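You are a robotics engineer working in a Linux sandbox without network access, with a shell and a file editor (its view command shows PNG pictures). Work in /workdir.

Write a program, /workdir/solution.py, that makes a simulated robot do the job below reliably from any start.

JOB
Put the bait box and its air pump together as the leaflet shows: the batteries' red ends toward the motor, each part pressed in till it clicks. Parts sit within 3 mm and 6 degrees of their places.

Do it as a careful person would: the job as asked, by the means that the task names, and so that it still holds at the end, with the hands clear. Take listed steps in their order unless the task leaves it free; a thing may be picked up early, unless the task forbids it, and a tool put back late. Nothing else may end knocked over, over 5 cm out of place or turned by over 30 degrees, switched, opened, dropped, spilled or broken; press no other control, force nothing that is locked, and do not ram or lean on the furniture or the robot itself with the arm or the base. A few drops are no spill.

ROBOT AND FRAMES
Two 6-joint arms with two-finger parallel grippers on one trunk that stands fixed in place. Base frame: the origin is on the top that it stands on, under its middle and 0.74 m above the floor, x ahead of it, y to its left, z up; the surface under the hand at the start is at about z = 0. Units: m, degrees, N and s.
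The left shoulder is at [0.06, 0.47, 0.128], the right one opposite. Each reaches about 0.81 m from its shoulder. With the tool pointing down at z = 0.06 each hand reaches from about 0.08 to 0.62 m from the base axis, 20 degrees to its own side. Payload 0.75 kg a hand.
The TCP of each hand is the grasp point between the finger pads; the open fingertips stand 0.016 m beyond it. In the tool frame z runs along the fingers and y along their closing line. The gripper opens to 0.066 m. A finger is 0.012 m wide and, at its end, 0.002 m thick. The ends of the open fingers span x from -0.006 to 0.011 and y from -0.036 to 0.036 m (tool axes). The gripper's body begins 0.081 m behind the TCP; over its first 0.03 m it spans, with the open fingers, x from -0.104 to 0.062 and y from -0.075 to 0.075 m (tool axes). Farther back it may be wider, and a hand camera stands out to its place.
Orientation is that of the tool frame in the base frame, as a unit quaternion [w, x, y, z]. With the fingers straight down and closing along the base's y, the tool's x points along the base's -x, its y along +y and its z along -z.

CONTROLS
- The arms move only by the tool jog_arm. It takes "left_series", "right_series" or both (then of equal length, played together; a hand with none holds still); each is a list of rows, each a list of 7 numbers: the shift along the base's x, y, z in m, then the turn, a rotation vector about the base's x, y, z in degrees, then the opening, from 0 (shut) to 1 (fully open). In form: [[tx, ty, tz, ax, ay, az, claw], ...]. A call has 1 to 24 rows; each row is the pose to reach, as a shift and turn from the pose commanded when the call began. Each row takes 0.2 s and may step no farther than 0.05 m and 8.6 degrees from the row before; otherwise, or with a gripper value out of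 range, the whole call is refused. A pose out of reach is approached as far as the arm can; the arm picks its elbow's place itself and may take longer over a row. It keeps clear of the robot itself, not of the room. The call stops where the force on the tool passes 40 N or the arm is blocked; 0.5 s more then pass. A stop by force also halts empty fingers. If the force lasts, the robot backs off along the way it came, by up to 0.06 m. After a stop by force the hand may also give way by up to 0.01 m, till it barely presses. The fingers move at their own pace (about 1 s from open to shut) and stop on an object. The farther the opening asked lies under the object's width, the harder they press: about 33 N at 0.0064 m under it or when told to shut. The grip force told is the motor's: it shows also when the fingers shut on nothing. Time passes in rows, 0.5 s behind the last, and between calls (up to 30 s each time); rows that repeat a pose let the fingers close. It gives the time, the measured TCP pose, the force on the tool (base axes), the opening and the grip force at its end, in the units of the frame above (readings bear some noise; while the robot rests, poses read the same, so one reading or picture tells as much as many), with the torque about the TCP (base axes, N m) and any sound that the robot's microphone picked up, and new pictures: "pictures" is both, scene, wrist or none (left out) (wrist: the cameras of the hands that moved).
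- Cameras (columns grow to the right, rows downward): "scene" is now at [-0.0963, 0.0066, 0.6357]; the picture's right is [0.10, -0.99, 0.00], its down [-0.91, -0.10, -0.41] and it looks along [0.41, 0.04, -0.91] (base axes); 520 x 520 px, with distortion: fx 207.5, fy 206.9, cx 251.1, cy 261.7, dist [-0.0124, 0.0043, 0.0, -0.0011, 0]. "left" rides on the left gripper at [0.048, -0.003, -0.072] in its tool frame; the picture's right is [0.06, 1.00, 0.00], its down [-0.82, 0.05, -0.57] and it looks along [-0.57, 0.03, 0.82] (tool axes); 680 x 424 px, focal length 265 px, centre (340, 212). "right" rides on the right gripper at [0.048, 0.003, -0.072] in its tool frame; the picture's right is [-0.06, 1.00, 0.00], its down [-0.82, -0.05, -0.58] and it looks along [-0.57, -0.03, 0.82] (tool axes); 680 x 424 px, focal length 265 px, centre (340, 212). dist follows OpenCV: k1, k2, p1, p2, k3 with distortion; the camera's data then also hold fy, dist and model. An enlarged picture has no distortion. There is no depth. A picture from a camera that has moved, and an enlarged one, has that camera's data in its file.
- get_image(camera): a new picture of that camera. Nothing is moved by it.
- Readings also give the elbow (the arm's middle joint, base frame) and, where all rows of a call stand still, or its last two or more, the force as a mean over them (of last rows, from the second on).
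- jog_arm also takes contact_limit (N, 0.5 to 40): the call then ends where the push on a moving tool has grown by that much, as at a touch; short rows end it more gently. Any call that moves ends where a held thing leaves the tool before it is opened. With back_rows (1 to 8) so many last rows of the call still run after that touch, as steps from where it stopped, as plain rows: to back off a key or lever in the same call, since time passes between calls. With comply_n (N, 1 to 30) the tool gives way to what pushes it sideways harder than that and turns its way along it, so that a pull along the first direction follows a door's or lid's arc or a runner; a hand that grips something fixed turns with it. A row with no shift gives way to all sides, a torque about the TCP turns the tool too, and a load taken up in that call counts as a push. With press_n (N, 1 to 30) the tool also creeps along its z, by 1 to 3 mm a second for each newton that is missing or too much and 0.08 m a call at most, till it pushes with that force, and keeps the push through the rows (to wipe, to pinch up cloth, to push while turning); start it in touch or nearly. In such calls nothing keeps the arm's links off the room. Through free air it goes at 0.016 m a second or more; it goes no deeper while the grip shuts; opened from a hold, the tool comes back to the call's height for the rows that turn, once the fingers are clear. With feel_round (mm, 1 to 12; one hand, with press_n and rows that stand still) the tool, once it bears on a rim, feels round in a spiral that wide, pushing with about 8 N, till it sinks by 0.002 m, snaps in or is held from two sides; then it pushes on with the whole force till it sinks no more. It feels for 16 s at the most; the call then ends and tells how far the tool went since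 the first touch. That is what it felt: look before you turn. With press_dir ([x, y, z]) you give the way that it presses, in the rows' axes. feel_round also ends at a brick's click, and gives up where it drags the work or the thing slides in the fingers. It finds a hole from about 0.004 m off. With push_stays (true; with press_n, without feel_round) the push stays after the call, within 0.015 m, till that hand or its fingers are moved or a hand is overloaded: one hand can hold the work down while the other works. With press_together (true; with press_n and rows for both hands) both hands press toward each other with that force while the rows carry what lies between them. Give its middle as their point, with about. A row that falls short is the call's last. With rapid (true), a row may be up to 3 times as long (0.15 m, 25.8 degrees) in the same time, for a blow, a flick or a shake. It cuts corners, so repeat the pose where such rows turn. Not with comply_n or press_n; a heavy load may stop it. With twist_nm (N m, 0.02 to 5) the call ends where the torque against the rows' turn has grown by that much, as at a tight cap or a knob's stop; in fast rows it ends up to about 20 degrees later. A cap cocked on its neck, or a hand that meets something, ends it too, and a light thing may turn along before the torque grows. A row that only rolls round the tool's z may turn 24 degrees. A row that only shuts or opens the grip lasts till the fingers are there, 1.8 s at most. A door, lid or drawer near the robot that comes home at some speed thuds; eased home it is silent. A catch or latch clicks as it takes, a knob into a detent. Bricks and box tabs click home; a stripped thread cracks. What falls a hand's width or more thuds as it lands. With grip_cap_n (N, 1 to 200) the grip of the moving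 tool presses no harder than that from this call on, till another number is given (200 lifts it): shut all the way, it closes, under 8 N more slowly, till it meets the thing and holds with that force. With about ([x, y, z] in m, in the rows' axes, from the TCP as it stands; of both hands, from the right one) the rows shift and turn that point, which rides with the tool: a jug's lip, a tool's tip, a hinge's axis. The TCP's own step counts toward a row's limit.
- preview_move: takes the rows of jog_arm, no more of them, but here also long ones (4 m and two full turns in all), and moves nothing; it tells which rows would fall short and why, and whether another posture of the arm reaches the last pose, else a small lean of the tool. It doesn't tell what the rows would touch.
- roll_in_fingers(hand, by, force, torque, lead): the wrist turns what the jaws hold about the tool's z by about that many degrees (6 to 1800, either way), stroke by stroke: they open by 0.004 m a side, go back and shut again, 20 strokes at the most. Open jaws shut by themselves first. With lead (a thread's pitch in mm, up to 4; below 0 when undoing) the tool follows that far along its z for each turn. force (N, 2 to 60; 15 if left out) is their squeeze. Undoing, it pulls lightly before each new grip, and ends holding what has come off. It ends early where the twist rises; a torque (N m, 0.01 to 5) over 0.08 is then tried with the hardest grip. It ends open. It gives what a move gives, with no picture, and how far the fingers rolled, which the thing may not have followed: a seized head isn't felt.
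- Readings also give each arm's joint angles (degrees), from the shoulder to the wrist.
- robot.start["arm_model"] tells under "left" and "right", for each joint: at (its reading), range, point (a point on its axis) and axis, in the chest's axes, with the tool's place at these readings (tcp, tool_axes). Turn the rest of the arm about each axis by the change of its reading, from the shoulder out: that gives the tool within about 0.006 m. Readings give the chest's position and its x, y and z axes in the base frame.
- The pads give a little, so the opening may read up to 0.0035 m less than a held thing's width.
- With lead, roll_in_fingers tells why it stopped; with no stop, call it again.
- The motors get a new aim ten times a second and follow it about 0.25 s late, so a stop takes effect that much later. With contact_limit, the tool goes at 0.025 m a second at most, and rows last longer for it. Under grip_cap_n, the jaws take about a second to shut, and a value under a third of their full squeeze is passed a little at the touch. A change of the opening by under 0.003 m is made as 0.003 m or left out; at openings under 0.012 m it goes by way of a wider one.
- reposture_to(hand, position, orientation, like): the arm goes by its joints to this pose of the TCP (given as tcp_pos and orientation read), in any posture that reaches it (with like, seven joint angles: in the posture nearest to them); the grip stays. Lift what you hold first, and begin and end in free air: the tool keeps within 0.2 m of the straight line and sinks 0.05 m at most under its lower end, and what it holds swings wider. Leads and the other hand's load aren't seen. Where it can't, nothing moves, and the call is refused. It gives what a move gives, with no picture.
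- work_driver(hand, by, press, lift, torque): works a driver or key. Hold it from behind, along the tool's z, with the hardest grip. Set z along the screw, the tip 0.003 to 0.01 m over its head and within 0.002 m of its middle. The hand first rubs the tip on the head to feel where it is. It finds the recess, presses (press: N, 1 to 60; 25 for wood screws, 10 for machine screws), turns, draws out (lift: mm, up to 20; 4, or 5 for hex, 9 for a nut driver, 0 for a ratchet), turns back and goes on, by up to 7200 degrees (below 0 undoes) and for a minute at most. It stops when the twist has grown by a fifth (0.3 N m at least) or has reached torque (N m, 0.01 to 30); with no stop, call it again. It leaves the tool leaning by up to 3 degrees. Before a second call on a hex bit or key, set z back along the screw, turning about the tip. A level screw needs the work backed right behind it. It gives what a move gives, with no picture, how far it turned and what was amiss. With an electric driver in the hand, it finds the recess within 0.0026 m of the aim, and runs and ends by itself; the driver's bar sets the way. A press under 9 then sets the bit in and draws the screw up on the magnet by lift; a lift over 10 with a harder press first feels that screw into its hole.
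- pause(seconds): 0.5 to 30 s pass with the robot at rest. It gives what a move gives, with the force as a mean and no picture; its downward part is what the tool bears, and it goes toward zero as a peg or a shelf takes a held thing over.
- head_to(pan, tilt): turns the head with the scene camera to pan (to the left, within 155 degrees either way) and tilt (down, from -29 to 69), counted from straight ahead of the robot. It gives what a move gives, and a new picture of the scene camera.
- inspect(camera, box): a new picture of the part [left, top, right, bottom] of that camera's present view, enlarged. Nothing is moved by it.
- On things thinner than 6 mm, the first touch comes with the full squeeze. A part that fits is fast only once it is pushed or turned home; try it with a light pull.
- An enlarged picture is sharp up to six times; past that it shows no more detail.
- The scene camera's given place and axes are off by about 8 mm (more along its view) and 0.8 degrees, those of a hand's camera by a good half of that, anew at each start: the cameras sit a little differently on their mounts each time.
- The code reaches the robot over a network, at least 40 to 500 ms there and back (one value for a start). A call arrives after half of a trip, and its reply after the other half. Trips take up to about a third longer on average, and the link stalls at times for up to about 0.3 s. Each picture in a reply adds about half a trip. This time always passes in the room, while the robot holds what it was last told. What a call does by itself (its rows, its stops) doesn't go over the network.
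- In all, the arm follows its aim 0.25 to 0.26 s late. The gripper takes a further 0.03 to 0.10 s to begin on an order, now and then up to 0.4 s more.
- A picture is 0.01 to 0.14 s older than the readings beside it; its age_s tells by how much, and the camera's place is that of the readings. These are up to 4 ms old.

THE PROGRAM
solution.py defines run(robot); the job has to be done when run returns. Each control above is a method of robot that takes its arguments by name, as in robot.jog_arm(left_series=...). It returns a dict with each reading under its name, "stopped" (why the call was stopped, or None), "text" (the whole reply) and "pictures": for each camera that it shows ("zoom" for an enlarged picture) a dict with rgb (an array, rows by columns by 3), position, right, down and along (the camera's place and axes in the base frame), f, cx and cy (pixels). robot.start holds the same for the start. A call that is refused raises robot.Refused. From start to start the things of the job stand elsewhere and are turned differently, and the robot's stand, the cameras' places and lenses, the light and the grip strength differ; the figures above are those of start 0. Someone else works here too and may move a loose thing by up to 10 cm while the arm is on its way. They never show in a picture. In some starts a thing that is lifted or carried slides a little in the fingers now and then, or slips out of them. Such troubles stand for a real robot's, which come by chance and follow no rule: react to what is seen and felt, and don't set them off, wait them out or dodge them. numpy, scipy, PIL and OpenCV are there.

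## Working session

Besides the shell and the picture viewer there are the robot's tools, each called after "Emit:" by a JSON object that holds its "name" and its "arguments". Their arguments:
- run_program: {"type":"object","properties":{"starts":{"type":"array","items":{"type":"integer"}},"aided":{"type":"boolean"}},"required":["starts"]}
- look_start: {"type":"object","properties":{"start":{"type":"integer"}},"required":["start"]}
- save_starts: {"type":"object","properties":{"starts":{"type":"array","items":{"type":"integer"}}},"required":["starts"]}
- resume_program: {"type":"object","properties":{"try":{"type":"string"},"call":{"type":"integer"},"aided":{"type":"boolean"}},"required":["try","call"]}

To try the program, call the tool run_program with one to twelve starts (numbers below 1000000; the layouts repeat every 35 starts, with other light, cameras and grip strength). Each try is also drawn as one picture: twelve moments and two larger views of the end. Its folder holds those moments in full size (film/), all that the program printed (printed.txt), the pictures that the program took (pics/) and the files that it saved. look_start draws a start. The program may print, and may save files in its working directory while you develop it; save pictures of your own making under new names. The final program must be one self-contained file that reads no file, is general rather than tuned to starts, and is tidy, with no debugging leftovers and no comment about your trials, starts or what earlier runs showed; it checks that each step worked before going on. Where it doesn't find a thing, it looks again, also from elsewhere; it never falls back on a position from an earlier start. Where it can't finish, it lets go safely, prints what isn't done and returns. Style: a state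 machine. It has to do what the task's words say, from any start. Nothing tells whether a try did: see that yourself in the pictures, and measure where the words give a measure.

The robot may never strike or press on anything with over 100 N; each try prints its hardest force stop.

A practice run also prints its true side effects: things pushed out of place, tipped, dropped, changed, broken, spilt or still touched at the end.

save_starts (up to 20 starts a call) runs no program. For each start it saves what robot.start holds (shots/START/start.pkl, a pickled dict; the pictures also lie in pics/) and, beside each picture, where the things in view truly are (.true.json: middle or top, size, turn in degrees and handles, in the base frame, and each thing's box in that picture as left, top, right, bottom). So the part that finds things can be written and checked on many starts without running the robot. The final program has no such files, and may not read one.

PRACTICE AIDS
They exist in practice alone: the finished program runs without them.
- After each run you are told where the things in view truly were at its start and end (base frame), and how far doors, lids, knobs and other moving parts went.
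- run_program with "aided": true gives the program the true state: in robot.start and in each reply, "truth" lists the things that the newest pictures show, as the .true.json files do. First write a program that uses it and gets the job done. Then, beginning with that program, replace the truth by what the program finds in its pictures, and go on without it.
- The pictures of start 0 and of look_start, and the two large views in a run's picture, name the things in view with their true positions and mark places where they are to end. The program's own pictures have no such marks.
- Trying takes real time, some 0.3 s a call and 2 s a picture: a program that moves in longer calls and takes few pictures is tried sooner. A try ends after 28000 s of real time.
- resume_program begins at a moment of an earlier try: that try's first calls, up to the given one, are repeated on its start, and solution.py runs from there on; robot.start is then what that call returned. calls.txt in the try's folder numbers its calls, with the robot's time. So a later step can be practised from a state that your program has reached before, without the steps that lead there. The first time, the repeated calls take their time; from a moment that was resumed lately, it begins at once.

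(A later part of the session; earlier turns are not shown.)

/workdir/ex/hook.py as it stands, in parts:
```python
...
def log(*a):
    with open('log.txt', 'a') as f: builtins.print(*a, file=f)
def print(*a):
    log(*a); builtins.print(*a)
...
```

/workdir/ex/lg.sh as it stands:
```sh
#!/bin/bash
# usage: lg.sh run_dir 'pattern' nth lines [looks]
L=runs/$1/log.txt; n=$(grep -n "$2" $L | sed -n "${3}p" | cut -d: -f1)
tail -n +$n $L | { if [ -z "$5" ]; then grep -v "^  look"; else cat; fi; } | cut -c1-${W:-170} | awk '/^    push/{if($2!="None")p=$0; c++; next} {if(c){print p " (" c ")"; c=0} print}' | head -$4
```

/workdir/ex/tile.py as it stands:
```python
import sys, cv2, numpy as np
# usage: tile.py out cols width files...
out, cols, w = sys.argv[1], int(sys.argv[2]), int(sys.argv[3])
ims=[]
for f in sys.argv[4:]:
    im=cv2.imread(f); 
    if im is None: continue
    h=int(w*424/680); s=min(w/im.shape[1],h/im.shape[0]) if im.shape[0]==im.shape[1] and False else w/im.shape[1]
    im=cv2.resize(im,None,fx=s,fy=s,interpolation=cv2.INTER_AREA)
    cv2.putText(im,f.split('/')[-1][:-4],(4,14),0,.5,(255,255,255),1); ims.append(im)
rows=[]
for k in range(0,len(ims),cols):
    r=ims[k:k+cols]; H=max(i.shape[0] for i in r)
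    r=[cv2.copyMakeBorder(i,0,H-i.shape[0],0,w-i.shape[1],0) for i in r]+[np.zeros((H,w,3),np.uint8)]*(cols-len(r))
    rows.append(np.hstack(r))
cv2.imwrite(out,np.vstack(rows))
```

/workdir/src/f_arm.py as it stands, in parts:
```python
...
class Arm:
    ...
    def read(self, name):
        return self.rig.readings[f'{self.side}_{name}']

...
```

Emit:
{"name": "run_program", "arguments": {"starts": [161,150,126,127,128,129,140,141,142,143,144,145], "aided": true}}

```text
start 161: the program ran to its end; ended at 754 s after 682 calls; force stops 0; side effects: none; picture: runs/029_start161/film.png
truly, at the start (base frame, m): bait box middle [0.324, -0.001, 0.043], turned -12.0 degrees; bait box lid middle [0.219, 0.27, 0.019], turned -88.0 degrees; air pump middle [0.129, -0.159, 0.02], turned 74.0 degrees; battery middle [0.131, -0.299, 0.013], turned 170.0 degrees; battery middle [0.332, -0.388, 0.013], turned -75.0 degrees; battery cover middle [0.43, 0.327, 0.017], turned -125.0 degrees; air pipe middle [0.479, -0.221, 0.077], turned -58.0 degrees; hatch plug middle [0.49, 0.138, 0.015], turned -107.0 degrees; parts stand middle [0.423, -0.197, 0.025], turned -58.0 degrees; bait box leaflet middle [0.649, -0.06, 0.133], turned -90.0 degrees
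truly, at the end (base frame, m): bait box middle [0.32, 0.0, 0.043], turned -13.0 degrees; bait box lid middle [0.32, 0.0, 0.097], turned -13.0 degrees; air pump middle [0.329, 0.037, 0.12], turned -13.0 degrees; battery cover middle [0.308, 0.041, 0.119], turned -13.0 degrees; air pipe middle [0.381, -0.01, 0.094], turned -13.0 degrees; hatch plug middle [0.264, -0.014, 0.1], turned 151.0 degrees; parts stand middle [0.424, -0.197, 0.025], turned -58.0 degrees
All parts are clicked in.
search | lid(l5) | pump(r25) set_down | pump(l21) press | battery(r0) set_down | battery(l1) refit+ refit- | battery(r14) set_down refit+ | battery(l5) | cover(l3) catch19 | pipe(r7) | plug(l35) finish calls 682

start 150: the program ran to its end; ended at 622 s after 515 calls; force stops 0; side effects: none; picture: runs/029_start150/film.png
truly, at the start (base frame, m): bait box middle [0.175, -0.002, 0.043], turned -86.0 degrees; bait box lid middle [0.396, 0.105, 0.019], turned 78.0 degrees; air pump middle [0.123, -0.225, 0.02], turned 54.0 degrees; battery middle [0.373, -0.325, 0.013], turned -98.0 degrees; battery middle [0.404, -0.242, 0.013], turned 159.0 degrees; battery cover middle [0.513, 0.267, 0.017], turned 175.0 degrees; air pipe middle [0.468, -0.168, 0.077], turned -80.0 degrees; hatch plug middle [0.401, 0.404, 0.015], turned 164.0 degrees; parts stand middle [0.424, -0.125, 0.025], turned -80.0 degrees
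truly, at the end (base frame, m): bait box middle [0.173, -0.005, 0.043], turned -86.0 degrees; bait box lid middle [0.173, -0.005, 0.097], turned -86.0 degrees; air pump middle [0.211, -0.002, 0.12], turned -86.0 degrees; battery cover middle [0.209, 0.02, 0.119], turned 94.0 degrees; air pipe middle [0.182, -0.065, 0.094], turned -86.0 degrees; hatch plug middle [0.143, 0.045, 0.1], turned 138.0 degrees; parts stand middle [0.425, -0.127, 0.025], turned -78.0 degrees
All parts are clicked in.
search | lid(l0) refit+ catch6 | pump(r19) set_down | pump(r1) | battery(r1) | battery(r7) refit-x2 | cover(l0) | pipe(r6) | plug(l40) finish calls 515

start 126: the program ran to its end; ended at 835 s after 703 calls; force stops 0; side effects: none; picture: runs/029_start126/film.png
truly, at the start (base frame, m): bait box middle [0.324, -0.001, 0.043], turned -12.0 degrees; bait box lid middle [0.219, 0.27, 0.019], turned -88.0 degrees; air pump middle [0.129, -0.159, 0.02], turned 74.0 degrees; battery middle [0.131, -0.299, 0.013], turned 170.0 degrees; battery middle [0.332, -0.388, 0.013], turned -75.0 degrees; battery cover middle [0.43, 0.327, 0.017], turned -125.0 degrees; air pipe middle [0.479, -0.221, 0.077], turned -58.0 degrees; hatch plug middle [0.49, 0.138, 0.015], turned -107.0 degrees; parts stand middle [0.423, -0.197, 0.025], turned -58.0 degrees; bait box leaflet middle [0.649, -0.06, 0.133], turned -90.0 degrees
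truly, at the end (base frame, m): bait box middle [0.321, -0.001, 0.043], turned -12.0 degrees; bait box lid middle [0.321, -0.001, 0.097], turned -13.0 degrees; air pump middle [0.33, 0.036, 0.12], turned -13.0 degrees; battery cover middle [0.308, 0.041, 0.119], turned -13.0 degrees; air pipe middle [0.382, -0.01, 0.094], turned -12.0 degrees; hatch plug middle [0.265, -0.015, 0.1], turned 150.0 degrees; parts stand middle [0.424, -0.197, 0.025], turned -57.0 degrees
All parts are clicked in.
search | lid(l5) | pump(r25) !the right arm stopped in row 8 (right hand): the held thing left the t! recover search | pump(r24) set_down | pump(l21) press | battery(r0) set_down refit+ | battery(l1) refit- | battery(r14) set_down refit+ | battery(l5) | cover(l3) | pipe(r7) | plug(l35) catch6 finish calls 703

start 127: the program ran to its end; ended at 576 s after 513 calls; force stops 0; side effects: none; picture: runs/029_start127/film.png
truly, at the start (base frame, m): bait box middle [0.247, 0.1, 0.043], turned 169.0 degrees; bait box lid middle [0.25, 0.326, 0.019], turned -61.0 degrees; air pump middle [0.125, -0.159, 0.02], turned 84.0 degrees; battery middle [0.23, -0.082, 0.013], turned 145.0 degrees; battery middle [0.313, -0.036, 0.013], turned 17.0 degrees; battery cover middle [0.449, 0.355, 0.017], turned -132.0 degrees; air pipe middle [0.399, -0.306, 0.077], turned -116.0 degrees; hatch plug middle [0.413, 0.12, 0.015], turned 23.0 degrees; parts stand middle [0.389, -0.246, 0.025], turned -116.0 degrees; bait box leaflet middle [0.584, 0.007, 0.133], turned -90.0 degrees
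truly, at the end (base frame, m): bait box middle [0.148, 0.098, 0.043], turned -46.0 degrees; bait box lid middle [0.148, 0.098, 0.097], turned -46.0 degrees; air pump middle [0.175, 0.124, 0.12], turned -46.0 degrees; battery cover middle [0.16, 0.14, 0.119], turned 135.0 degrees; air pipe middle [0.194, 0.057, 0.094], turned -46.0 degrees; hatch plug middle [0.093, 0.117, 0.1], turned 38.0 degrees; parts stand middle [0.388, -0.248, 0.025], turned -115.0 degrees
All parts are clicked in.
| box(l0) set_down | lid(l1) | pump(r25) set_down | pump(l21) | battery(l5) | battery(l3) | cover(l0) catch34 | pipe(r6) | plug(l30) finish calls 513

start 128: the program ran to its end; ended at 667 s after 581 calls; force stops 0; side effects: none; picture: runs/029_start128/film.png
truly, at the start (base frame, m): bait box middle [0.235, -0.066, 0.043], turned 165.0 degrees; bait box lid middle [0.177, 0.214, 0.019], turned 120.0 degrees; air pump middle [0.106, -0.214, 0.02], turned -180.0 degrees; battery middle [0.331, -0.257, 0.017], turned 104.0 degrees; battery middle [0.449, -0.175, 0.013], turned -75.0 degrees; battery cover middle [0.378, 0.254, 0.017], turned -131.0 degrees; air pipe middle [0.423, -0.391, 0.077], turned -83.0 degrees; hatch plug middle [0.364, 0.108, 0.015], turned 66.0 degrees; parts stand middle [0.382, -0.346, 0.025], turned -83.0 degrees
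truly, at the end (base frame, m): bait box middle [0.233, -0.061, 0.043], turned 164.0 degrees; bait box lid middle [0.233, -0.061, 0.097], turned -16.0 degrees; air pump middle [0.243, -0.024, 0.12], turned -16.0 degrees; battery cover middle [0.222, -0.018, 0.119], turned -16.0 degrees; air pipe middle [0.293, -0.074, 0.094], turned -15.0 degrees; hatch plug middle [0.176, -0.072, 0.1], turned -39.0 degrees; parts stand middle [0.381, -0.345, 0.025], turned -84.0 degrees
All parts are clicked in.
| lid(l9) refit-x2 search refit-x2 | lid(l9) | pump(l21) press | battery(r1) refit+ | battery(r1) | cover(l2) catch17 | pipe(r3) | plug(l35) finish calls 581

start 129: the program ran to its end; ended at 750 s after 603 calls; force stops 0; side effects: none; picture: runs/029_start129/film.png
truly, at the start (base frame, m): bait box middle [0.267, 0.043, 0.043], turned 28.0 degrees; bait box lid middle [0.253, 0.303, 0.019], turned -175.0 degrees; air pump middle [0.139, -0.143, 0.02], turned 105.0 degrees; battery middle [0.447, -0.201, 0.013], turned -111.0 degrees; battery middle [0.474, -0.044, 0.013], turned 150.0 degrees; battery cover middle [0.53, 0.381, 0.017], turned -66.0 degrees; air pipe middle [0.371, -0.213, 0.077], turned -91.0 degrees; hatch plug middle [0.445, 0.102, 0.015], turned -39.0 degrees; parts stand middle [0.336, -0.162, 0.025], turned -91.0 degrees; bait box leaflet middle [0.652, 0.022, 0.133], turned -91.0 degrees
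truly, at the end (base frame, m): bait box middle [0.267, 0.044, 0.043], turned 28.0 degrees; bait box lid middle [0.267, 0.044, 0.097], turned -152.0 degrees; air pump middle [0.284, 0.01, 0.12], turned -152.0 degrees; battery cover middle [0.304, 0.02, 0.119], turned -152.0 degrees; air pipe middle [0.215, 0.011, 0.094], turned -152.0 degrees; hatch plug middle [0.301, 0.091, 0.1], turned 18.0 degrees; parts stand middle [0.336, -0.164, 0.025], turned -90.0 degrees
All parts are clicked in.
| lid(l1) | pump(r25) set_down | pump(r18) press | battery(r5) set_down | battery(r2) refit-x2 | battery(r18) set_down refit+ | battery(r2) | cover(l1) | pipe(r1) | plug(l5) finish calls 603

start 140: the program ran to its end; ended at 690 s after 549 calls; force stops 0; side effects: none; picture: runs/029_start140/film.png
truly, at the start (base frame, m): bait box middle [0.191, 0.009, 0.043], turned -178.0 degrees; bait box lid middle [0.264, 0.24, 0.019], turned -22.0 degrees; air pump middle [0.132, -0.223, 0.02], turned 55.0 degrees; battery middle [0.365, 0.028, 0.013], turned 72.0 degrees; battery middle [0.313, -0.292, 0.013], turned 130.0 degrees; battery cover middle [0.503, 0.295, 0.017], turned -48.0 degrees; air pipe middle [0.464, -0.286, 0.077], turned -91.0 degrees; hatch plug middle [0.448, -0.051, 0.015], turned 121.0 degrees; parts stand middle [0.43, -0.235, 0.025], turned -91.0 degrees; bait box leaflet middle [0.605, -0.036, 0.133], turned -91.0 degrees
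truly, at the end (base frame, m): bait box middle [0.187, 0.006, 0.043], turned -179.0 degrees; bait box lid middle [0.187, 0.006, 0.097], turned 0.0 degrees; air pump middle [0.187, 0.044, 0.12], turned 0.0 degrees; battery cover middle [0.165, 0.044, 0.119], turned 0.0 degrees; air pipe middle [0.249, 0.011, 0.094], turned 1.0 degrees; hatch plug middle [0.136, -0.02, 0.1], turned -179.0 degrees; parts stand middle [0.43, -0.236, 0.025], turned -90.0 degrees
All parts are clicked in.
| lid(l4) !the left arm stopped in row 4 (left hand): the held thing left the too! recover search refit-x2 | lid(l0) | pump(r25) set_down | pump(l17) | battery(l2) | battery(r1) | cover(l1) | pipe(r6) | plug(r44) finish calls 549

start 141: the program ran to its end; ended at 754 s after 647 calls; force stops 0; side effects: none; picture: runs/029_start141/film.png
truly, at the start (base frame, m): bait box middle [0.268, 0.05, 0.043], turned 169.0 degrees; bait box lid middle [0.134, 0.281, 0.019], turned 13.0 degrees; air pump middle [0.106, -0.173, 0.02], turned 136.0 degrees; battery middle [0.266, -0.082, 0.013], turned -34.0 degrees; battery middle [0.336, -0.116, 0.013], turned -77.0 degrees; battery cover middle [0.354, 0.352, 0.017], turned 32.0 degrees; air pipe middle [0.316, -0.302, 0.077], turned -75.0 degrees; hatch plug middle [0.093, -0.019, 0.015], turned 103.0 degrees; parts stand middle [0.269, -0.263, 0.025], turned -75.0 degrees; bait box leaflet middle [0.532, 0.021, 0.133], turned -88.0 degrees
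truly, at the end (base frame, m): bait box middle [0.264, 0.05, 0.043], turned 168.0 degrees; bait box lid middle [0.264, 0.05, 0.097], turned -12.0 degrees; air pump middle [0.272, 0.087, 0.12], turned -12.0 degrees; battery cover middle [0.25, 0.091, 0.119], turned -12.0 degrees; air pipe middle [0.325, 0.042, 0.094], turned -11.0 degrees; hatch plug middle [0.208, 0.035, 0.1], turned -30.0 degrees; parts stand middle [0.269, -0.265, 0.025], turned -74.0 degrees
All parts are clicked in.
| lid(l0) | pump(l21) press | battery(r0) set_down | battery(l3) catch17 | battery(r15) refit-x2 search | battery(r1) set_down | battery(l5) | cover(l0) catch31 | pipe(r11) | plug(l30) finish calls 647

start 142: the program ran to its end; ended at 759 s after 540 calls; force stops 0; side effects: none; picture: runs/029_start142/film.png
truly, at the start (base frame, m): bait box middle [0.255, 0.043, 0.043], turned -123.0 degrees; bait box lid middle [0.277, 0.313, 0.019], turned 39.0 degrees; air pump middle [0.189, -0.204, 0.02], turned -88.0 degrees; battery middle [0.462, -0.261, 0.013], turned -22.0 degrees; battery middle [0.42, -0.035, 0.013], turned 109.0 degrees; battery cover middle [0.479, 0.332, 0.017], turned 2.0 degrees; air pipe middle [0.361, -0.23, 0.077], turned -92.0 degrees; hatch plug middle [0.467, 0.22, 0.015], turned -70.0 degrees; parts stand middle [0.328, -0.178, 0.025], turned -92.0 degrees; bait box leaflet middle [0.645, 0.032, 0.133], turned -88.0 degrees
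truly, at the end (base frame, m): bait box middle [0.252, 0.038, 0.043], turned -124.0 degrees; bait box lid middle [0.252, 0.038, 0.097], turned -124.0 degrees; air pump middle [0.283, 0.017, 0.12], turned -123.0 degrees; battery cover middle [0.295, 0.035, 0.119], turned 57.0 degrees; air pipe middle [0.222, -0.016, 0.094], turned -123.0 degrees; hatch plug middle [0.259, 0.096, 0.1], turned -134.0 degrees; parts stand middle [0.33, -0.178, 0.025], turned -91.0 degrees
All parts are clicked in.
| lid(l0) | pump(r18) | battery(r7) catch18 | battery(r5) set_down | battery(r3) | cover(l0) catch33 | pipe(r1) | plug(l40) finish calls 540

start 143: the program ran to its end; ended at 688 s after 619 calls; force stops 0; side effects: none; picture: runs/029_start143/film.png
truly, at the start (base frame, m): bait box middle [0.171, 0.145, 0.043], turned 15.0 degrees; bait box lid middle [0.316, 0.411, 0.019], turned 131.0 degrees; air pump middle [0.144, -0.232, 0.02], turned -109.0 degrees; battery middle [0.156, -0.02, 0.013], turned 73.0 degrees; battery middle [0.374, -0.072, 0.013], turned 9.0 degrees; battery cover middle [0.364, 0.203, 0.017], turned -25.0 degrees; air pipe middle [0.364, -0.225, 0.077], turned -71.0 degrees; hatch plug middle [0.282, -0.007, 0.015], turned 77.0 degrees; bait box leaflet middle [0.554, 0.0, 0.133], turned -91.0 degrees; parts stand middle [0.314, -0.189, 0.025], turned -71.0 degrees
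truly, at the end (base frame, m): bait box middle [0.146, 0.098, 0.043], turned 16.0 degrees; bait box lid middle [0.146, 0.098, 0.097], turned -164.0 degrees; air pump middle [0.157, 0.061, 0.12], turned -164.0 degrees; battery cover middle [0.178, 0.067, 0.119], turned 15.0 degrees; air pipe middle [0.089, 0.077, 0.094], turned -165.0 degrees; hatch plug middle [0.189, 0.137, 0.1], turned 122.0 degrees; parts stand middle [0.315, -0.188, 0.025], turned -71.0 degrees
All parts are clicked in.
| box(l14) set_down | lid(l1) | pump(r17) press | battery(l5) !the left arm would fall short! recover set_down | battery(l4) | battery(r1) set_down | battery(l1) | cover(l1) catch17 | pipe(r5) | plug(l20) finish calls 619

start 144: the program ran to its end; ended at 610 s after 558 calls; force stops 0; side effects: none; picture: runs/029_start144/film.png
truly, at the start (base frame, m): bait box middle [0.32, 0.063, 0.043], turned 24.0 degrees; bait box lid middle [0.245, 0.298, 0.019], turned -97.0 degrees; air pump middle [0.218, -0.19, 0.02], turned -35.0 degrees; battery middle [0.227, -0.341, 0.013], turned 131.0 degrees; battery middle [0.372, -0.098, 0.013], turned -106.0 degrees; battery cover middle [0.464, 0.266, 0.017], turned -169.0 degrees; air pipe middle [0.436, -0.302, 0.077], turned -93.0 degrees; parts stand middle [0.403, -0.251, 0.025], turned -93.0 degrees; bait box leaflet middle [0.579, -0.015, 0.133], turned -90.0 degrees
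truly, at the end (base frame, m): bait box middle [0.249, 0.054, 0.043], turned 24.0 degrees; bait box lid middle [0.249, 0.054, 0.097], turned -157.0 degrees; air pump middle [0.264, 0.019, 0.12], turned -157.0 degrees; battery cover middle [0.284, 0.028, 0.119], turned 24.0 degrees; air pipe middle [0.195, 0.026, 0.094], turned -157.0 degrees; hatch plug middle [0.286, 0.099, 0.1], turned 156.0 degrees; parts stand middle [0.403, -0.251, 0.025], turned -92.0 degrees
All parts are clicked in.
| box(l1) refit- refit+ | box(r17) refit- refit+ | lid(l1) search | pump(r25) set_down | pump(r18) press | battery(r2)x2 | cover(l0) | pipe(r1) | plug(l15) finish calls 558

start 145: the program ran to its end; ended at 885 s after 581 calls; force stops 0; side effects: none; picture: runs/029_start145/film.png
truly, at the start (base frame, m): bait box middle [0.305, -0.04, 0.043], turned -4.0 degrees; bait box lid middle [0.137, 0.2, 0.019], turned -107.0 degrees; air pump middle [0.083, -0.161, 0.02], turned 29.0 degrees; battery middle [0.23, -0.219, 0.013], turned 111.0 degrees; battery middle [0.467, -0.093, 0.013], turned -175.0 degrees; battery cover middle [0.574, 0.293, 0.017], turned 36.0 degrees; air pipe middle [0.406, -0.307, 0.077], turned -107.0 degrees; hatch plug middle [0.34, 0.163, 0.015], turned -15.0 degrees; parts stand middle [0.386, -0.249, 0.025], turned -107.0 degrees
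truly, at the end (base frame, m): bait box middle [0.306, -0.039, 0.043], turned -4.0 degrees; bait box lid middle [0.306, -0.039, 0.097], turned 176.0 degrees; air pump middle [0.303, -0.077, 0.12], turned 176.0 degrees; battery cover middle [0.325, -0.079, 0.119], turned -4.0 degrees; air pipe middle [0.245, -0.039, 0.094], turned 176.0 degrees; hatch plug middle [0.36, -0.017, 0.1], turned 161.0 degrees; parts stand middle [0.388, -0.25, 0.025], turned -106.0 degrees
All parts are clicked in.
| lid(l2) | pump(r17) | battery(r1) refit- | battery(r26) set_down refit+ | battery(r0) | cover(l4) set_down | cover(r1) catch20 | pipe(r0) | plug(l22) finish calls 581
```

```bash
cd /workdir && W=210 ex/lg.sh 029_start144 '== TAKE box' 1 75 1; echo ......; W=200 ex/lg.sh 029_start150 '== TAKE lid' 1 45 1
```

```text
== TAKE box left call 27 t 43 
  hold 1 from [325  65   0]/[ 0  0 23] to [200  25   0]/[ 0  0 75] table
  look 21 scene: NO-box 0.01/2 d0.1,0.0 x0; lid 0.97/112 d0.1,0.0 x0; batt 1.00/67 d0.8,0.0 x0
  look 22 left: NO-box 0.00/0 d0.1,0.0 x0; lid 0.89/288 d2.1,0.4 x3; batt 0.87/108 d3.7,0.3 x6
  refit box False [0. 0. 0. 0. 0. 0.]
  look 23 scene: 
  refit box True [ -8.9  16.8   3.6  12.8 -25.   -3.7]
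  look 24 left: box 0.76/284 d0.6,0.4 x0
== CHOOSE box left call 33 t 56 
== TAKE box right call 33 t 56 
  hold 17 from [317  82   4]/[  8 -27  19] to [200  25   0]/[   0    0 -105] table
  look 25 scene: NO-box 0.20/89 d8.7,1.7 x24; NO-box 0.17/89 d7.8,1.6 x24; lid 1.00/155 d0.2,0.0 x0; cove 1.00/128 d0.4,0.0 x0
  look 26 right: NO-box 0.16/47 d4.2,0.7 x8; lid 0.76/88 d1.3,0.2 x0; pump 0.94/196 d0.5,0.1 x0; batt 0.92/184 d0.7,0.1 x0
  refit box False [0. 0. 0. 0. 0. 0.]
  look 27 scene: 
  refit box True [ -3.8  -1.6  -1.8 -10.4  25.5   3.7]
  look 28 right: box 0.75/188 d1.2,1.4 x0
== CHOOSE box right call 40 t 76 
== TAKE lid left call 40 t 76 
  hold 1 from [250 299   0]/[  0   0 -97] to [314  76  80]/[   0    3 -157] seat
  look 29 scene: NO-box 0.19/98 d6.1,0.6 x6; NO-box 0.00/0 d0.0,0.0 x0; lid 0.96/684 d0.6,0.1 x1; cove 1.00/106 d0.2,0.0 x0
  look 30 left: NO-box 0.24/28 d1.3,0.1 x0; lid 0.94/508 d1.7,0.3 x2; cove 0.99/380 d0.4,0.1 x0; plug 0.98/156 d0.7,0.1 x1
  look 31 scene: NO-box 0.00/0 d0.0,0.0 x0; lid 0.96/653 d0.3,0.1 x0; cove 1.00/106 d0.3,0.0 x0
  look 32 left: lid 0.98/437 d0.5,0.1 x1; cove 1.00/384 d0.3,0.0 x0; plug 1.00/96 d0.1,0.0 x0
  settle 1 [ 0.5  2.7 16.2 -0.  -0.4 -0.3] -> [-0.7  0.8  1.3 -0.1  0.2  0.3]
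  settle 1 [-0.7  0.9 21.3 -0.1  0.2  0.3] -> [-0.3  0.2  0.2 -0.1 -0.   0.3]
  look 33 scene: lid 0.99/617 d0.8,0.2 x0; cove 1.00/197 d0.2,0.0 x0
  look 34 left: lid 0.99/355 d0.4,0.2 x0; cove 1.00/360 d1.1,0.1 x0; plug 1.00/136 d0.3,0.0 x0
== CARRY lid left call 56 t 104 
  look 35 scene: NO-box 0.17/65 d4.3,0.7 x4; lid 0.99/610 d0.9,0.5 x0; cove 1.00/148 d0.3,0.0 x0; batt 0.96/78 d0.8,0.0 x0
  look 36 left: NO-box 0.00/0 d0.0,0.0 x0; lid 0.98/350 d0.1,0.4 x1; pipe 0.65/52 d0.4,0.0 x0
  look 37 scene: NO-box 0.25/95 d13.8,0.5 x8; lid 0.99/613 d0.4,0.1 x0; cove 1.00/148 d0.3,0.0 x0; batt 0.96/78 d0.7,0.0 x0
  look 38 left: lid 0.98/350 d0.0,0.1 x0; pipe 0.60/48 d0.4,0.1 x0
  misfit [-1.   1.5 53. ] [-0.5 -0.4 -0.3] in hand [-1.  -0.9 -1.  -0.2 -0.2  0. ] w 0.0133
== SEARCH lid left call 62 t 108 
  locate box False 0.1s
  look 39 left: 
  look 40 scene: pump 0.86/584 d3.5,0.1 x2; cove 1.00/384 d0.5,0.0 x0; plug 0.95/232 d0.5,0.0 x0; batt 0.92/224 d1.1,0.0 x0
  look 41 scene: lid 0.99/264 d1.5,0.7 x1; cove 1.00/384 d0.7,0.0 x0; plug 0.93/228 d0.8,0.0 x0
  look 42 scene: pump 0.87/588 d3.3,0.1 x1; batt 0.94/232 d0.9,0.0 x0; batt 0.92/176 d1.0,0.1 x0; pipe 0.99/360 d1.7,0.1 x0
  locate box [258  55   0]/[ 0  0 23] 0.6s
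  look 43 scene: box 0.89/588 d2.2,0.1 x0
  TRUTH bait box [251  55  43] y23 t0; bait box lid [306 479 274] y-90 t1; air pump [ 218 -190   20] y-35 t90; battery [ 227 -341   13] y131 t0; battery [372 -98  13] y-106 t0; battery cover [464 266  17] y-169
== CARRY lid left call 67 t 115 
  look 44 scene: box 0.92/245 d1.1,0.1 x3; lid 0.99/536 d0.5,0.3 x0; batt 0.96/158 d1.5,0.0 x0
  look 45 left: box 1.00/60 d0.5,0.1 x0; lid 0.98/350 d0.3,0.5 x1; NO-pipe 0.58/44 d1.4,0.1 x0
  misfit [-0.7 -1.8 51.3] [-1.1  0.4  0. ] in hand [-0.9 -0.9 -1.1 -0.2 -0.1  0. ] w 0.0133
== INSERT lid left call 71 t 121 
  settle 1 [-0.   1.9 32.2  1.1  0.   0. ] -> [-0.9  0.5  0.3 -0.3 -0.1 -0.1]
  look 46 scene: box 0.96/246 d1.3,0.0 x0; lid 0.99/488 d0.7,0.1 x2; batt 1.00/134 d1.1,0.0 x0
  look 47 left: lid 0.97/346 d0.2,0.1 x0; pipe 0.77/40 d1.8,0.2 x1
  misfit [ 0.3 -1.2 18.8] [ 0.3 -0.  -0.1] in hand [-0.9 -0.9 -1.1 -0.1 -0.1  0. ] w 0.0133
  settle 5 [-0.8  1.   7.9 -0.2 -0.1 -0.1] -> [ 0.2 -0.3 -0.   0.1 -0.  -0. ]
    push 3.1 [-0.   0.1 -0.4 -0.   0.  -0.1] [-0.5, -0.8, 5.5] 0.0133 (7)
  look 48 scene: box 0.92/219 d1.4,0.1 x0; lid 0.98/477 d0.5,0.3 x0; batt 0.97/103 d0.9,0.0 x0
  look 49 left: lid 0.99/351 d0.3,0.5 x1
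  misfit [0.9 0.2 1.3] [-0.   0.  -0.1] in hand [-0.8 -1.  -0.8 -0.  -0.1 -0. ] w 0.0133
== INSERT lid left call 88 t 134 
== PUSH lid left call 88 t 134 
    push 18.8 [-0.8 -0.3  0.8 -0.1 -0.1 -0.2] [-3.3, 5.3, 15.4] 0.0133 (7)
  call 96 t142 {} stopped: None {'heard': 'snap'} F [-1.1, 0.3, 23.5] w 0.0133
    push 22.3 [-1.2 -0.3  0.1 -0.1  0.  -0.1] [-1.1, 0.3, 23.5] 0.0133 (2)
== CHECK lid left call 100 t 147 
  look 50 scene: box 0.97/231 d1.7,0.0 x0; lid 0.98/686 d1.3,0.3 x1; cove 1.00/45 d0.4,0.0 x0; batt 0.90/86 d0.7,0.0 x0
  look 51 left: lid 0.99/530 d0.7,0.2 x0; pump 0.92/440 d0.1,0.1 x0; batt 0.75/144 d0.1,0.0 x0; batt 0.77/144 d0.7,0.2 x1; pipe 0.78/72 d1.2,0.1 x1
  checked True True [ 0.9 -0.1 -0.2] [ 0.   0.  -0.1]
  TRUTH bait box [252  55  43] y23 t0; bait box lid [252  55  97] y-157 t0; air pump [ 218 -190   20] y-35 t90; battery [ 227 -341   13] y131 t0; battery [372 -98  13] y-106 t0; battery cover [464 266  17] y-16
== CHOOSE lid left call 102 t 147 
== TAKE pump right call 102 t 147 
  hold 25 from [ 238 -169   20]/[ 87 -28 -28] to [ 220 -220   20]/[  30 -110 -110] table
  look 52 scene: pump 0.94/570 d1.4,0.1 x2; batt 0.99/191 d1.5,0.0 x0
  look 53 right: pump 0.90/275 d0.5,0.1 x0; batt 0.88/148 d0.4,0.2 x0; batt 0.86/100 d0.8,0.1 x0; pipe 1.00/112 d0.4,0.1 x1
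  look 54 scene: pump 0.93/544 d1.3,0.0 x1; batt 0.99/191 d1.6,0.0 x0
  look 55 right: pump 0.87/269 d0.3,0.1 x0; batt 0.74/67 d0.2,0.0 x0; pipe 1.00/48 d0.3,0.0 x0
  settle 2 [-0.2  1.2 14.  -0.4  0.  -0.4] -> [-1.1 -0.9 -1.6 -0.2  0.2  0. ]
......
== TAKE lid left call 38 t 61 
  hold 0 from [396 101   0]/[ 0  0 78] to [173  -5  78]/[  0   0 -86] seat
  look 27 scene: box 1.00/151 d1.2,0.0 x0; AGAIN; NO-lid 0.97/837 d1.2,0.7 x41; cove 1.00/147 d0.7,0.0 x0
  look 28 left: lid 0.99/494 d3.2,0.4 x1; cove 1.00/168 d1.1,0.2 x0
  refit lid True [-0.7  0.6 -0.7 -0.5 -1.  -0.3]
  look 29 scene: lid 0.98/846 d0.1,0.1 x0
  look 30 scene: lid 0.99/491 d1.1,0.7 x8; box 1.00/151 d1.1,0.0 x0; lid 0.98/783 d0.3,0.1 x0; cove 1.00/100 d0.1,0.0 x0
  look 31 left: lid 0.99/395 d1.5,0.3 x4; cove 1.00/100 d0.4,0.0 x0
  settle 6 [-2.4  0.7 13.6  0.3  0.5 -0.2] -> [-0.2  0.3 -0.6  0.3 -0.2  0.1]
  settle 3 [-0.4  0.3 19.4  0.3 -0.2  0.1] -> [ 0.7 -0.4 -0.5  0.2  0.1  0.1]
  look 32 scene: box 1.00/137 d0.5,0.0 x0; lid 0.98/756 d1.2,0.3 x0; cove 1.00/121 d0.1,0.0 x0
  look 33 left: lid 0.99/323 d1.1,0.2 x1; cove 1.00/120 d0.5,0.1 x0
== CARRY lid left call 59 t 90 
  look 34 scene: box 0.99/261 d1.4,0.1 x0; lid 0.99/448 d2.2,0.4 x0; pump 1.00/87 d0.1,0.1 x0
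  look 35 left: box 1.00/92 d2.3,0.3 x2; lid 0.99/325 d0.7,0.2 x0; pump 0.93/268 d0.3,0.1 x0
  misfit [ 3.3  4.1 64.4] [-1.5  3.5 -0.4] in hand [-1.1 -1.7 -0.7  0.2 -0.  -0. ] w 0.0133
== INSERT lid left call 64 t 99 
  settle 3 [ 4.3 -3.2 45.5  3.4  1.8 -0.4] -> [ 0.5 -0.   1.8  0.  -0.3 -0.2]
  look 36 scene: box 1.00/230 d0.9,0.1 x0; lid 0.99/473 d0.6,0.2 x1
  look 37 left: lid 0.99/328 d0.2,0.0 x0; pump 0.98/328 d0.3,0.1 x0
  misfit [ 0.2  0.  20.8] [ 0.3 -0.1 -0.1] in hand [-1.1 -1.7 -0.7  0.2 -0.  -0.1] w 0.0133
  settle 7 [ 0.  -0.3  9.8 -0.1 -0.3 -0.1] -> [-1.   1.1 -1.7  0.5  0.3 -0. ]
    push 6 [-0.1  0.7  4.6  0.  -0.1  0.2] [-1.0, 4.7, 0.7] 0.0133 (6)
  look 38 scene: box 0.93/185 d0.5,0.1 x0; lid 0.99/478 d1.0,0.5 x0
  look 39 left: lid 1.00/330 d0.7,0.5 x1; pump 0.95/308 d0.7,0.1 x1
  misfit [-0.1  0.2  6.1] [ 0.  -0.1  0.1] in hand [-1.1 -1.7 -0.7  0.2 -0.  -0. ] w 0.0133
== INSERT lid left call 85 t 121 dodge [ 0.27 -0.19 -0.04]
  settle 4 [ 0.1  1.7  0.   0.5 -0.   0.1] -> [-0.1 -0.2  0.7 -0.1 -0.2  0.1]
  look 40 scene: box 0.99/216 d0.7,0.1 x0; lid 0.98/467 d0.4,0.3 x0
  look 41 left: lid 0.98/326 d0.3,0.2 x0; pump 0.94/324 d0.6,0.1 x1
  misfit [ 0.7 -0.2 15.5] [ 0.1 -0.2  0.1] in hand [-1.1 -1.7 -0.7  0.3 -0.  -0. ] w 0.0133
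  settle 1 [-0.  -0.5  4.5 -0.2 -0.1  0.1] -> [-0.2  0.   0.3 -0.2 -0.1  0.2]
    push 1.7 [-0.4 -0.3 -1.3 -0.1  0.1 -0.1] [-1.3, 2.9, 2.6] 0.0133 (7)
  look 42 scene: box 0.98/173 d0.5,0.0 x0; lid 0.97/463 d0.6,0.2 x0
  look 43 left: lid 0.99/330 d0.4,0.5 x0; pump 0.93/300 d0.5,0.0 x0
  misfit [ 0.3 -0.6  0.5] [ 0.1 -0.1 -0.1] in hand [-1.  -1.7 -0.7  0.   0.1 -0. ] w 0.0133
== INSERT lid left call 101 t 135 dodge [ 0.27 -0.19 -0.04]
== PUSH lid left call 101 t 135 
    push 16.2 [-0.5  0.5  0.2 -0.1  0.  -0.2] [0.1, -2.8, 14.6] 0.0133 (7)
  call 109 t144 {} stopped: None {'heard': 'snap'} F [-1.6, 6.4, 12.6] w 0.0133
    push 18.8 [-0.8  0.5 -1.  -0.1  0.  -0.2] [-1.6, 6.4, 12.6] 0.0133 (2)
== CHECK lid left call 113 t 150 
  look 44 left: lid 0.99/513 d0.7,0.5 x0; pump 0.94/468 d1.0,0.1 x0
  look 45 scene: box 0.97/175 d0.3,0.1 x0; lid 0.99/496 d1.2,0.1 x2
  checked True True [-0.2 -0.5 -0.8] [ 0.2 -0.4 -0.2]
```

```bash
cd /workdir && python3 - <<'E'
import re,glob
for f in sorted(glob.glob('runs/02[1-69]_start*/log.txt')):
    L=open(f).read().split('\n'); state=''; lifted=False
    for i,l in enumerate(L):
        if l.startswith('=='): state=' '.join(l.split()[1:3]); n=0
        if l.startswith('  settle'): n+=1
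        if l.startswith('  refit') and 'True' in l:
            if state.startswith('TAKE') and n<2 or state.startswith(('SET_DOWN','SEARCH','CHECK','PRESS')):
                print(f.split('/')[1], state, l.split('True')[1], L[i+1].split(':')[1][:30], L[i+1].split()[2])
E
```

```text
021_start39 TAKE pump  [-0.7  0.  -0.9  0.3  4.2  0.9]  pump 0.87/806 d0.3,0.1 x0 right:
021_start42 SET_DOWN battery  [  0.3 -15.1   0.6  -2.9  -0.8   0.2]  batt 1.00/209 d0.5,1.0 x0 left:
021_start48 SET_DOWN box  [-1.1  0.7 -0.8 24.2 -4.4 -1.1]  box 0.97/354 d0.8,0.7 x0 left:
021_start48 TAKE box  [-5.7 -2.2 12.6 -1.2 -7.4  0.4]  box 0.94/288 d0.1,0.0 x0 left:
021_start48 SET_DOWN box  [-1.4  7.7  0.3  0.1  2.3  0.5]  box 0.97/187 d0.5,0.3 x0 left:
021_start48 TAKE pipe  [ 14.  -29.8  -5.1 -11.3  -5.3   1.9]  pipe 0.96/192 d1.4,0.2 x0 right:
022_start36 SEARCH lid  [ 0.2 -0.2 -2.1  0.2 -0.2  0.1]  lid 0.94/616 d0.0,0.1 x0 left:
022_start36 SEARCH pump  [ 0.  -0.3 -0.3 -0.6  0.3 -0.3]  pump 0.82/624 d0.1,0.1 x0 left:
022_start36 TAKE battery  [ 3.8 -3.9  0.1  0.9  1.4  1.1]  batt 0.99/200 d0.3,1.3 x0 right:
022_start36 SEARCH pipe  [ 30.5 -49.1  25.3 -19.1 -11.4  11.4]  AGAIN; pipe 0.86/100 d15.9,5. left:
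022_start38 SEARCH cover  [ 0.9  0.3 -2.6 -0.   1.1  0.3]  cove 1.00/261 d0.2,0.8 x0 left:
022_start38 SEARCH pipe  [ 11.1   2.3  -2.5  -1.7 -14.1  17.8]  pipe 0.76/104 d5.0,2.2 x0 scene:
022_start38 SEARCH pipe  [ 10.7   1.4  -2.8  -2.1 -13.8  17.6]  pipe 0.76/100 d5.0,2.2 x0 scene:
022_start38 SEARCH pipe  [ 11.2   2.2  -2.6  -1.8 -14.1  17.7]  pipe 0.76/104 d4.9,2.2 x0 scene:
022_start38 SEARCH pipe  [ 11.4  -0.   -3.3  -2.8 -14.   17.5]  pipe 0.77/96 d5.7,2.5 x0 scene:
022_start38 SEARCH pipe  [  9.7   1.9  -2.8  -1.8 -13.5  17.7]  pipe 0.78/100 d4.9,2.2 x0 scene:
022_start38 SEARCH pipe  [ 10.6   1.9  -2.6  -1.8 -13.9  17.7]  pipe 0.76/100 d5.0,2.2 x0 scene:
022_start38 SEARCH pipe  [ 10.7   1.8  -2.7  -1.9 -13.9  17.7]  pipe 0.76/100 d4.9,2.2 x0 scene:
022_start38 SEARCH pipe  [ 11.4   0.3  -3.1  -2.6 -14.   17.5]  pipe 0.77/96 d5.6,2.4 x0 scene:
022_start39 SEARCH pump  [ 0.7 -0.2 -0.4 -0.1  0.1 -0.3]  pump 0.84/562 d0.0,0.0 x0 right:
022_start39 SEARCH battery  [  3.  -10.   13.  -31.7   6.4  -3.4]  batt 0.85/182 d1.3,0.3 x0 right:
022_start39 TAKE plug  [-3.7 -0.5 -2.6  0.2  3.4  0.1]  plug 0.97/79 d0.3,1.0 x0 scene:
022_start40 SEARCH battery  [ 2.2 -0.3 13.1  0.2  4.9  2.9]  batt 0.88/200 d4.5,1.0 x0 right:
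022_start40 SEARCH cover  [  0.4   0.5  10.2 -15.9   3.    0.1]  cove 0.96/274 d0.2,0.7 x0 right:
022_start43 SEARCH pump  [ 1.2  0.3  0.2 -0.8  0.4  0. ]  pump 0.74/480 d1.1,2.1 x0 left:
022_start45 SEARCH pump  [ 0.8  0.8 -0.1 -0.1 -0.2  0.1]  pump 0.95/408 d0.0,0.0 x0 right:
022_start45 SEARCH battery  [ 0.4  0.4  3.6  2.7  0.3 -1.1]  batt 0.81/220 d0.4,0.3 x0 right:
022_start45 SEARCH cover  [ -0.5   1.2   7.7 -11.7  -0.8   0. ]  cove 1.00/235 d0.9,0.5 x0 left:
022_start47 SEARCH lid  [-0.4 -0.  -1.7  0.2 -0.1  0.3]  lid 0.99/648 d0.0,0.0 x0 left:
022_start47 SEARCH pump  [ 0.1  0.1 -0.2 -0.1  0.3  0.2]  pump 0.83/760 d0.0,0.0 x0 right:
022_start47 SET_DOWN battery  [-12.4   7.3   0.4   2.1   2.    0.4]  batt 0.93/197 d0.4,0.1 x0 right:
022_start47 SEARCH pipe  [-6.2 10.4  3.7  3.   2.9 -1.4]  pipe 0.92/176 d5.0,2.1 x0 right:
022_start48 SEARCH battery  [  0.4   0.4   8.9   0.7 -26.9  -0.3]  AGAIN; batt 0.89/220 d1.1,0.4 right:
022_start48 SEARCH cover  [ 2.5  0.  -3.   0.4  0.6  0.5]  cove 1.00/212 d0.7,1.7 x0 left:
022_start48 SEARCH pipe  [ 68.3 -18.9  13.9  -5.  -24.7  -0.1]  pipe 0.76/52 d6.9,2.7 x0 scene:
022_start48 SEARCH pipe  [ 72.9 -12.5  18.4  -1.8 -25.2  -0.1]  pipe 0.71/68 d1.6,1.0 x0 scene:
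022_start48 SEARCH pipe  [ 65.4 -27.3  10.2  -8.8 -23.1  -0.1]  pipe 0.84/84 d2.6,1.5 x0 scene:
022_start48 SEARCH pipe  [ 69.9 -23.1  13.8  -6.4 -23.6   0.2]  pipe 0.83/76 d5.4,2.2 x0 scene:
023_start71 SET_DOWN battery  [-15.4  -0.3  -0.2   0.7   2.8  -0.1]  batt 0.99/190 d0.6,2.1 x0 right:
023_start71 SEARCH pipe  [-2.6 14.9 -8.9  6.9  0.8 -1.4]  pipe 0.80/128 d2.5,1.2 x0 left:
023_start72 SET_DOWN battery  [13.3  8.4 -0.6  0.4 -3.5  0.1]  batt 0.97/194 d0.4,2.4 x0 right:
023_start75 SET_DOWN battery  [-14.7   8.1  -0.6   0.8   3.3  -1. ]  batt 0.74/151 d0.7,0.2 x0 right:
023_start77 SET_DOWN battery  [  0.5 -14.8   0.8  -2.8  -0.8   0.4]  batt 0.97/193 d0.3,1.4 x0 left:
024_start82 SET_DOWN battery  [11.  -4.9  4.4 -1.2 -2.5  0.1]  batt 0.93/189 d1.7,2.5 x0 scene:
024_start87 SET_DOWN battery  [ 9.1 -7.6  5.3 -2.2 -1.7 -1.4]  batt 0.98/146 d0.9,2.7 x0 scene:
024_start88 SET_DOWN battery  [-8.1 12.6  1.1  3.   0.5  0.6]  batt 0.87/189 d0.9,1.1 x0 right:
024_start90 SET_DOWN battery  [10.8 -5.3  4.2 -0.3 -2.7  0.7]  batt 0.95/183 d0.3,1.5 x0 scene:
024_start92 SET_DOWN battery  [-6.9 12.9 -0.7  3.   0.7 -0.7]  batt 0.97/205 d0.2,1.8 x0 right:
024_start93 TAKE battery  [ 1.  -2.1  1.8 -9.6 -2.8 -0.5]  batt 0.97/180 d1.4,1.2 x0 scene:
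025_start106 SET_DOWN battery  [-15.1   0.8  -0.2   0.5   2.8  -0.3]  batt 0.99/208 d1.1,1.6 x0 right:
025_start109 SET_DOWN battery  [ 7.  12.5 -1.1  2.5 -1.3 -0.2]  batt 0.99/203 d0.4,1.4 x0 right:
025_start112 SET_DOWN battery  [  0.4 -14.7  -0.1  -2.8  -0.6   0. ]  batt 1.00/199 d0.6,1.0 x0 left:
025_start94 SET_DOWN battery  [-8.5 13.7  0.5  2.5  1.8  0.3]  batt 0.96/199 d0.6,1.1 x0 right:
026_start117 SET_DOWN battery  [10.8 -4.5  4.3 -0.7 -2.4  0.7]  batt 0.96/189 d1.6,2.6 x0 scene:
026_start123 SET_DOWN battery  [  7.3 -11.3   1.   -2.3  -1.3   0.3]  batt 0.98/199 d0.7,0.2 x0 right:
026_start125 SET_DOWN battery  [-10.5   5.5  -3.2   0.9   2.   -0.1]  batt 0.99/204 d2.1,1.0 x0 scene:
029_start126 SET_DOWN battery  [-16.1  -0.8   0.3   0.5   3.2  -0.1]  batt 0.96/194 d2.1,2.6 x0 right:
029_start126 SET_DOWN battery  [12.3  7.7  0.5  1.7 -2.2  0.1]  batt 0.99/204 d0.2,1.6 x0 right:
029_start128 TAKE battery  [  1.   -2.7   1.2 -10.1  -3.5  -1.7]  batt 0.98/206 d1.0,0.7 x0 scene:
029_start129 SET_DOWN battery  [-7.7 11.7 -0.5  2.   1.9  0.1]  batt 0.97/199 d0.4,0.1 x0 right:
029_start144 TAKE box  [ -8.9  16.8   3.6  12.8 -25.   -3.7]  box 0.76/284 d0.6,0.4 x0 left:
029_start144 TAKE box  [ -3.8  -1.6  -1.8 -10.4  25.5   3.7]  box 0.75/188 d1.2,1.4 x0 right:
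029_start145 SET_DOWN battery  [ 9.6 -5.9  5.1 -2.5 -1.1 -0.4]  batt 0.95/85 d0.5,0.2 x0 scene:
029_start150 TAKE lid  [-0.7  0.6 -0.7 -0.5 -1.  -0.3]  lid 0.98/846 d0.1,0.1 x0 scene:
029_start161 TAKE battery  [ 9.5 -0.9 -0.3 -1.7 -1.9 -0.1]  batt 0.99/204 d1.3,1.7 x0 left:
029_start161 SET_DOWN battery  [-12.4  -7.2  -0.1  -0.    3.2   0.1]  batt 1.00/207 d0.5,0.1 x0 right:
```

```bash
cd /workdir && W=200 ex/lg.sh 029_start128 '== TAKE battery' 1 16 1; W=200 ex/lg.sh 029_start128 '== TAKE battery' 2 16 1;  R=runs/029_start144; python3 ex/tile.py v/a.png 2 800 $R/o022.jpg $R/o024.jpg $R/o026.jpg $R/o028.jpg
```

```text
== TAKE battery right call 202 t 251 
  hold 1 from [ 333 -258   13]/[  0   0 106] to [197 -15 114]/[  0   0 -15] seat
  look 68 right: batt 0.81/99 d2.0,0.2 x1; batt 0.73/153 d0.8,0.4 x3; pipe 1.00/48 d0.4,0.1 x0
  look 69 scene: lid 1.00/170 d1.4,0.0 x0; batt 0.82/157 d0.2,0.0 x0; NO-batt 0.52/105 d0.4,0.3 x1
  refit battery True [  1.   -2.7   1.2 -10.1  -3.5  -1.7]
  look 70 scene: batt 0.98/206 d1.0,0.7 x0
  look 71 right: batt 0.97/210 d1.8,0.6 x0; batt 0.69/30 d0.4,0.1 x0; batt 0.99/193 d0.1,0.3 x0
  look 72 scene: lid 1.00/170 d1.3,0.0 x0; batt 0.78/143 d0.2,0.0 x0; batt 0.96/108 d0.3,0.2 x0
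  settle 1 [-2.6  2.3 13.3  0.7  0.2 -0.2] -> [ 0.4  1.  -1.4 -0.2 -0.1  0.2]
  settle 2 [-0.7  4.5 18.2 -0.2 -0.1  0.2] -> [-0.2 -0.1 -1.3 -0.1  0.2 -0.1]
  look 73 right: batt 0.87/44 d0.8,0.1 x0; batt 0.94/113 d1.0,0.7 x0
  look 74 scene: lid 1.00/133 d1.2,0.0 x0; batt 0.87/115 d0.3,0.0 x0; batt 1.00/48 d0.4,0.3 x0
== CARRY battery right call 219 t 274 
  look 75 right: lid 0.98/355 d2.4,0.1 x1; pump 0.79/256 d0.7,0.2 x2; batt 0.88/147 d0.9,0.6 x0
  look 76 scene: box 0.89/231 d0.1,0.0 x0; lid 1.00/483 d0.8,0.0 x0; pump 0.89/144 d0.3,0.1 x0
  misfit [ 1.7  2.2 60.1] [-0.  -0.8  0.1] in hand [-0.1  0.  -2.9  0.3  0.5 -0.2] w 0.0241
== TAKE battery right call 266 t 324 
  hold 1 from [ 450 -177   13]/[  0   0 -75] to [250 -30 114]/[  1   0 -15] seat
  look 83 right: box 0.94/128 d1.5,0.3 x2; lid 1.00/80 d1.0,0.1 x0; cove 1.00/176 d0.5,0.1 x0; plug 0.93/204 d0.4,0.1 x0; batt 0.96/199 d0.7,0.1 x1
  look 84 scene: lid 0.99/214 d0.2,0.0 x0; pump 0.91/233 d0.2,0.0 x0; batt 0.84/151 d0.1,0.0 x0
  look 85 right: box 0.81/68 d0.5,0.1 x0; plug 0.91/164 d0.5,0.1 x0; batt 0.96/181 d0.4,0.1 x0
  look 86 scene: lid 0.99/214 d0.1,0.0 x0; pump 0.90/231 d0.3,0.0 x0; batt 0.78/97 d0.1,0.0 x0
  settle 3 [ 0.4  0.2 15.9 -0.3 -0.2  0.1] -> [ 0.4 -0.   1.5 -0.1  0.1 -0.1]
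  settle 3 [ 0.4 -0.  21.5 -0.1  0.1 -0.1] -> [-0.7 -0.4 -1.3 -0.1  0.3  0.1]
  look 87 right: plug 0.94/184 d1.1,0.2 x0; batt 0.97/123 d2.1,1.3 x0; NO-lid 0.00/0 d0.0,0.0 x0
  look 88 scene: lid 0.99/149 d0.1,0.0 x0; pump 0.88/143 d0.2,0.0 x0; batt 0.76/39 d2.1,0.7 x2
== CARRY battery right call 284 t 344 
  look 89 right: lid 0.96/290 d0.6,0.2 x0; pump 0.72/220 d0.7,0.2 x0; cove 1.00/164 d1.1,0.1 x0; plug 1.00/108 d0.4,0.0 x0; batt 0.80/139 d0.6,0.4 x0
  look 90 scene: box 0.87/227 d0.2,0.0 x0; lid 1.00/730 d0.4,0.0 x0; pump 0.86/517 d1.5,0.1 x0; plug 1.00/80 d0.8,0.0 x0; batt 0.99/184 d0.7,0.2 x0
  misfit [ 4.3  2.1 67.7] [ 0.   0.5 -0.1] in hand [ 0.5 -0.1 -0.6 -0.3 -0.4  0.2] w 0.0245
== INSERT battery right call 288 t 349 
  settle 3 [ 4.2  0.4 35.8  0.9  0.3 -0.1] -> [ 0.6  0.2 -2.  -0.1 -0.1  0.2]
```

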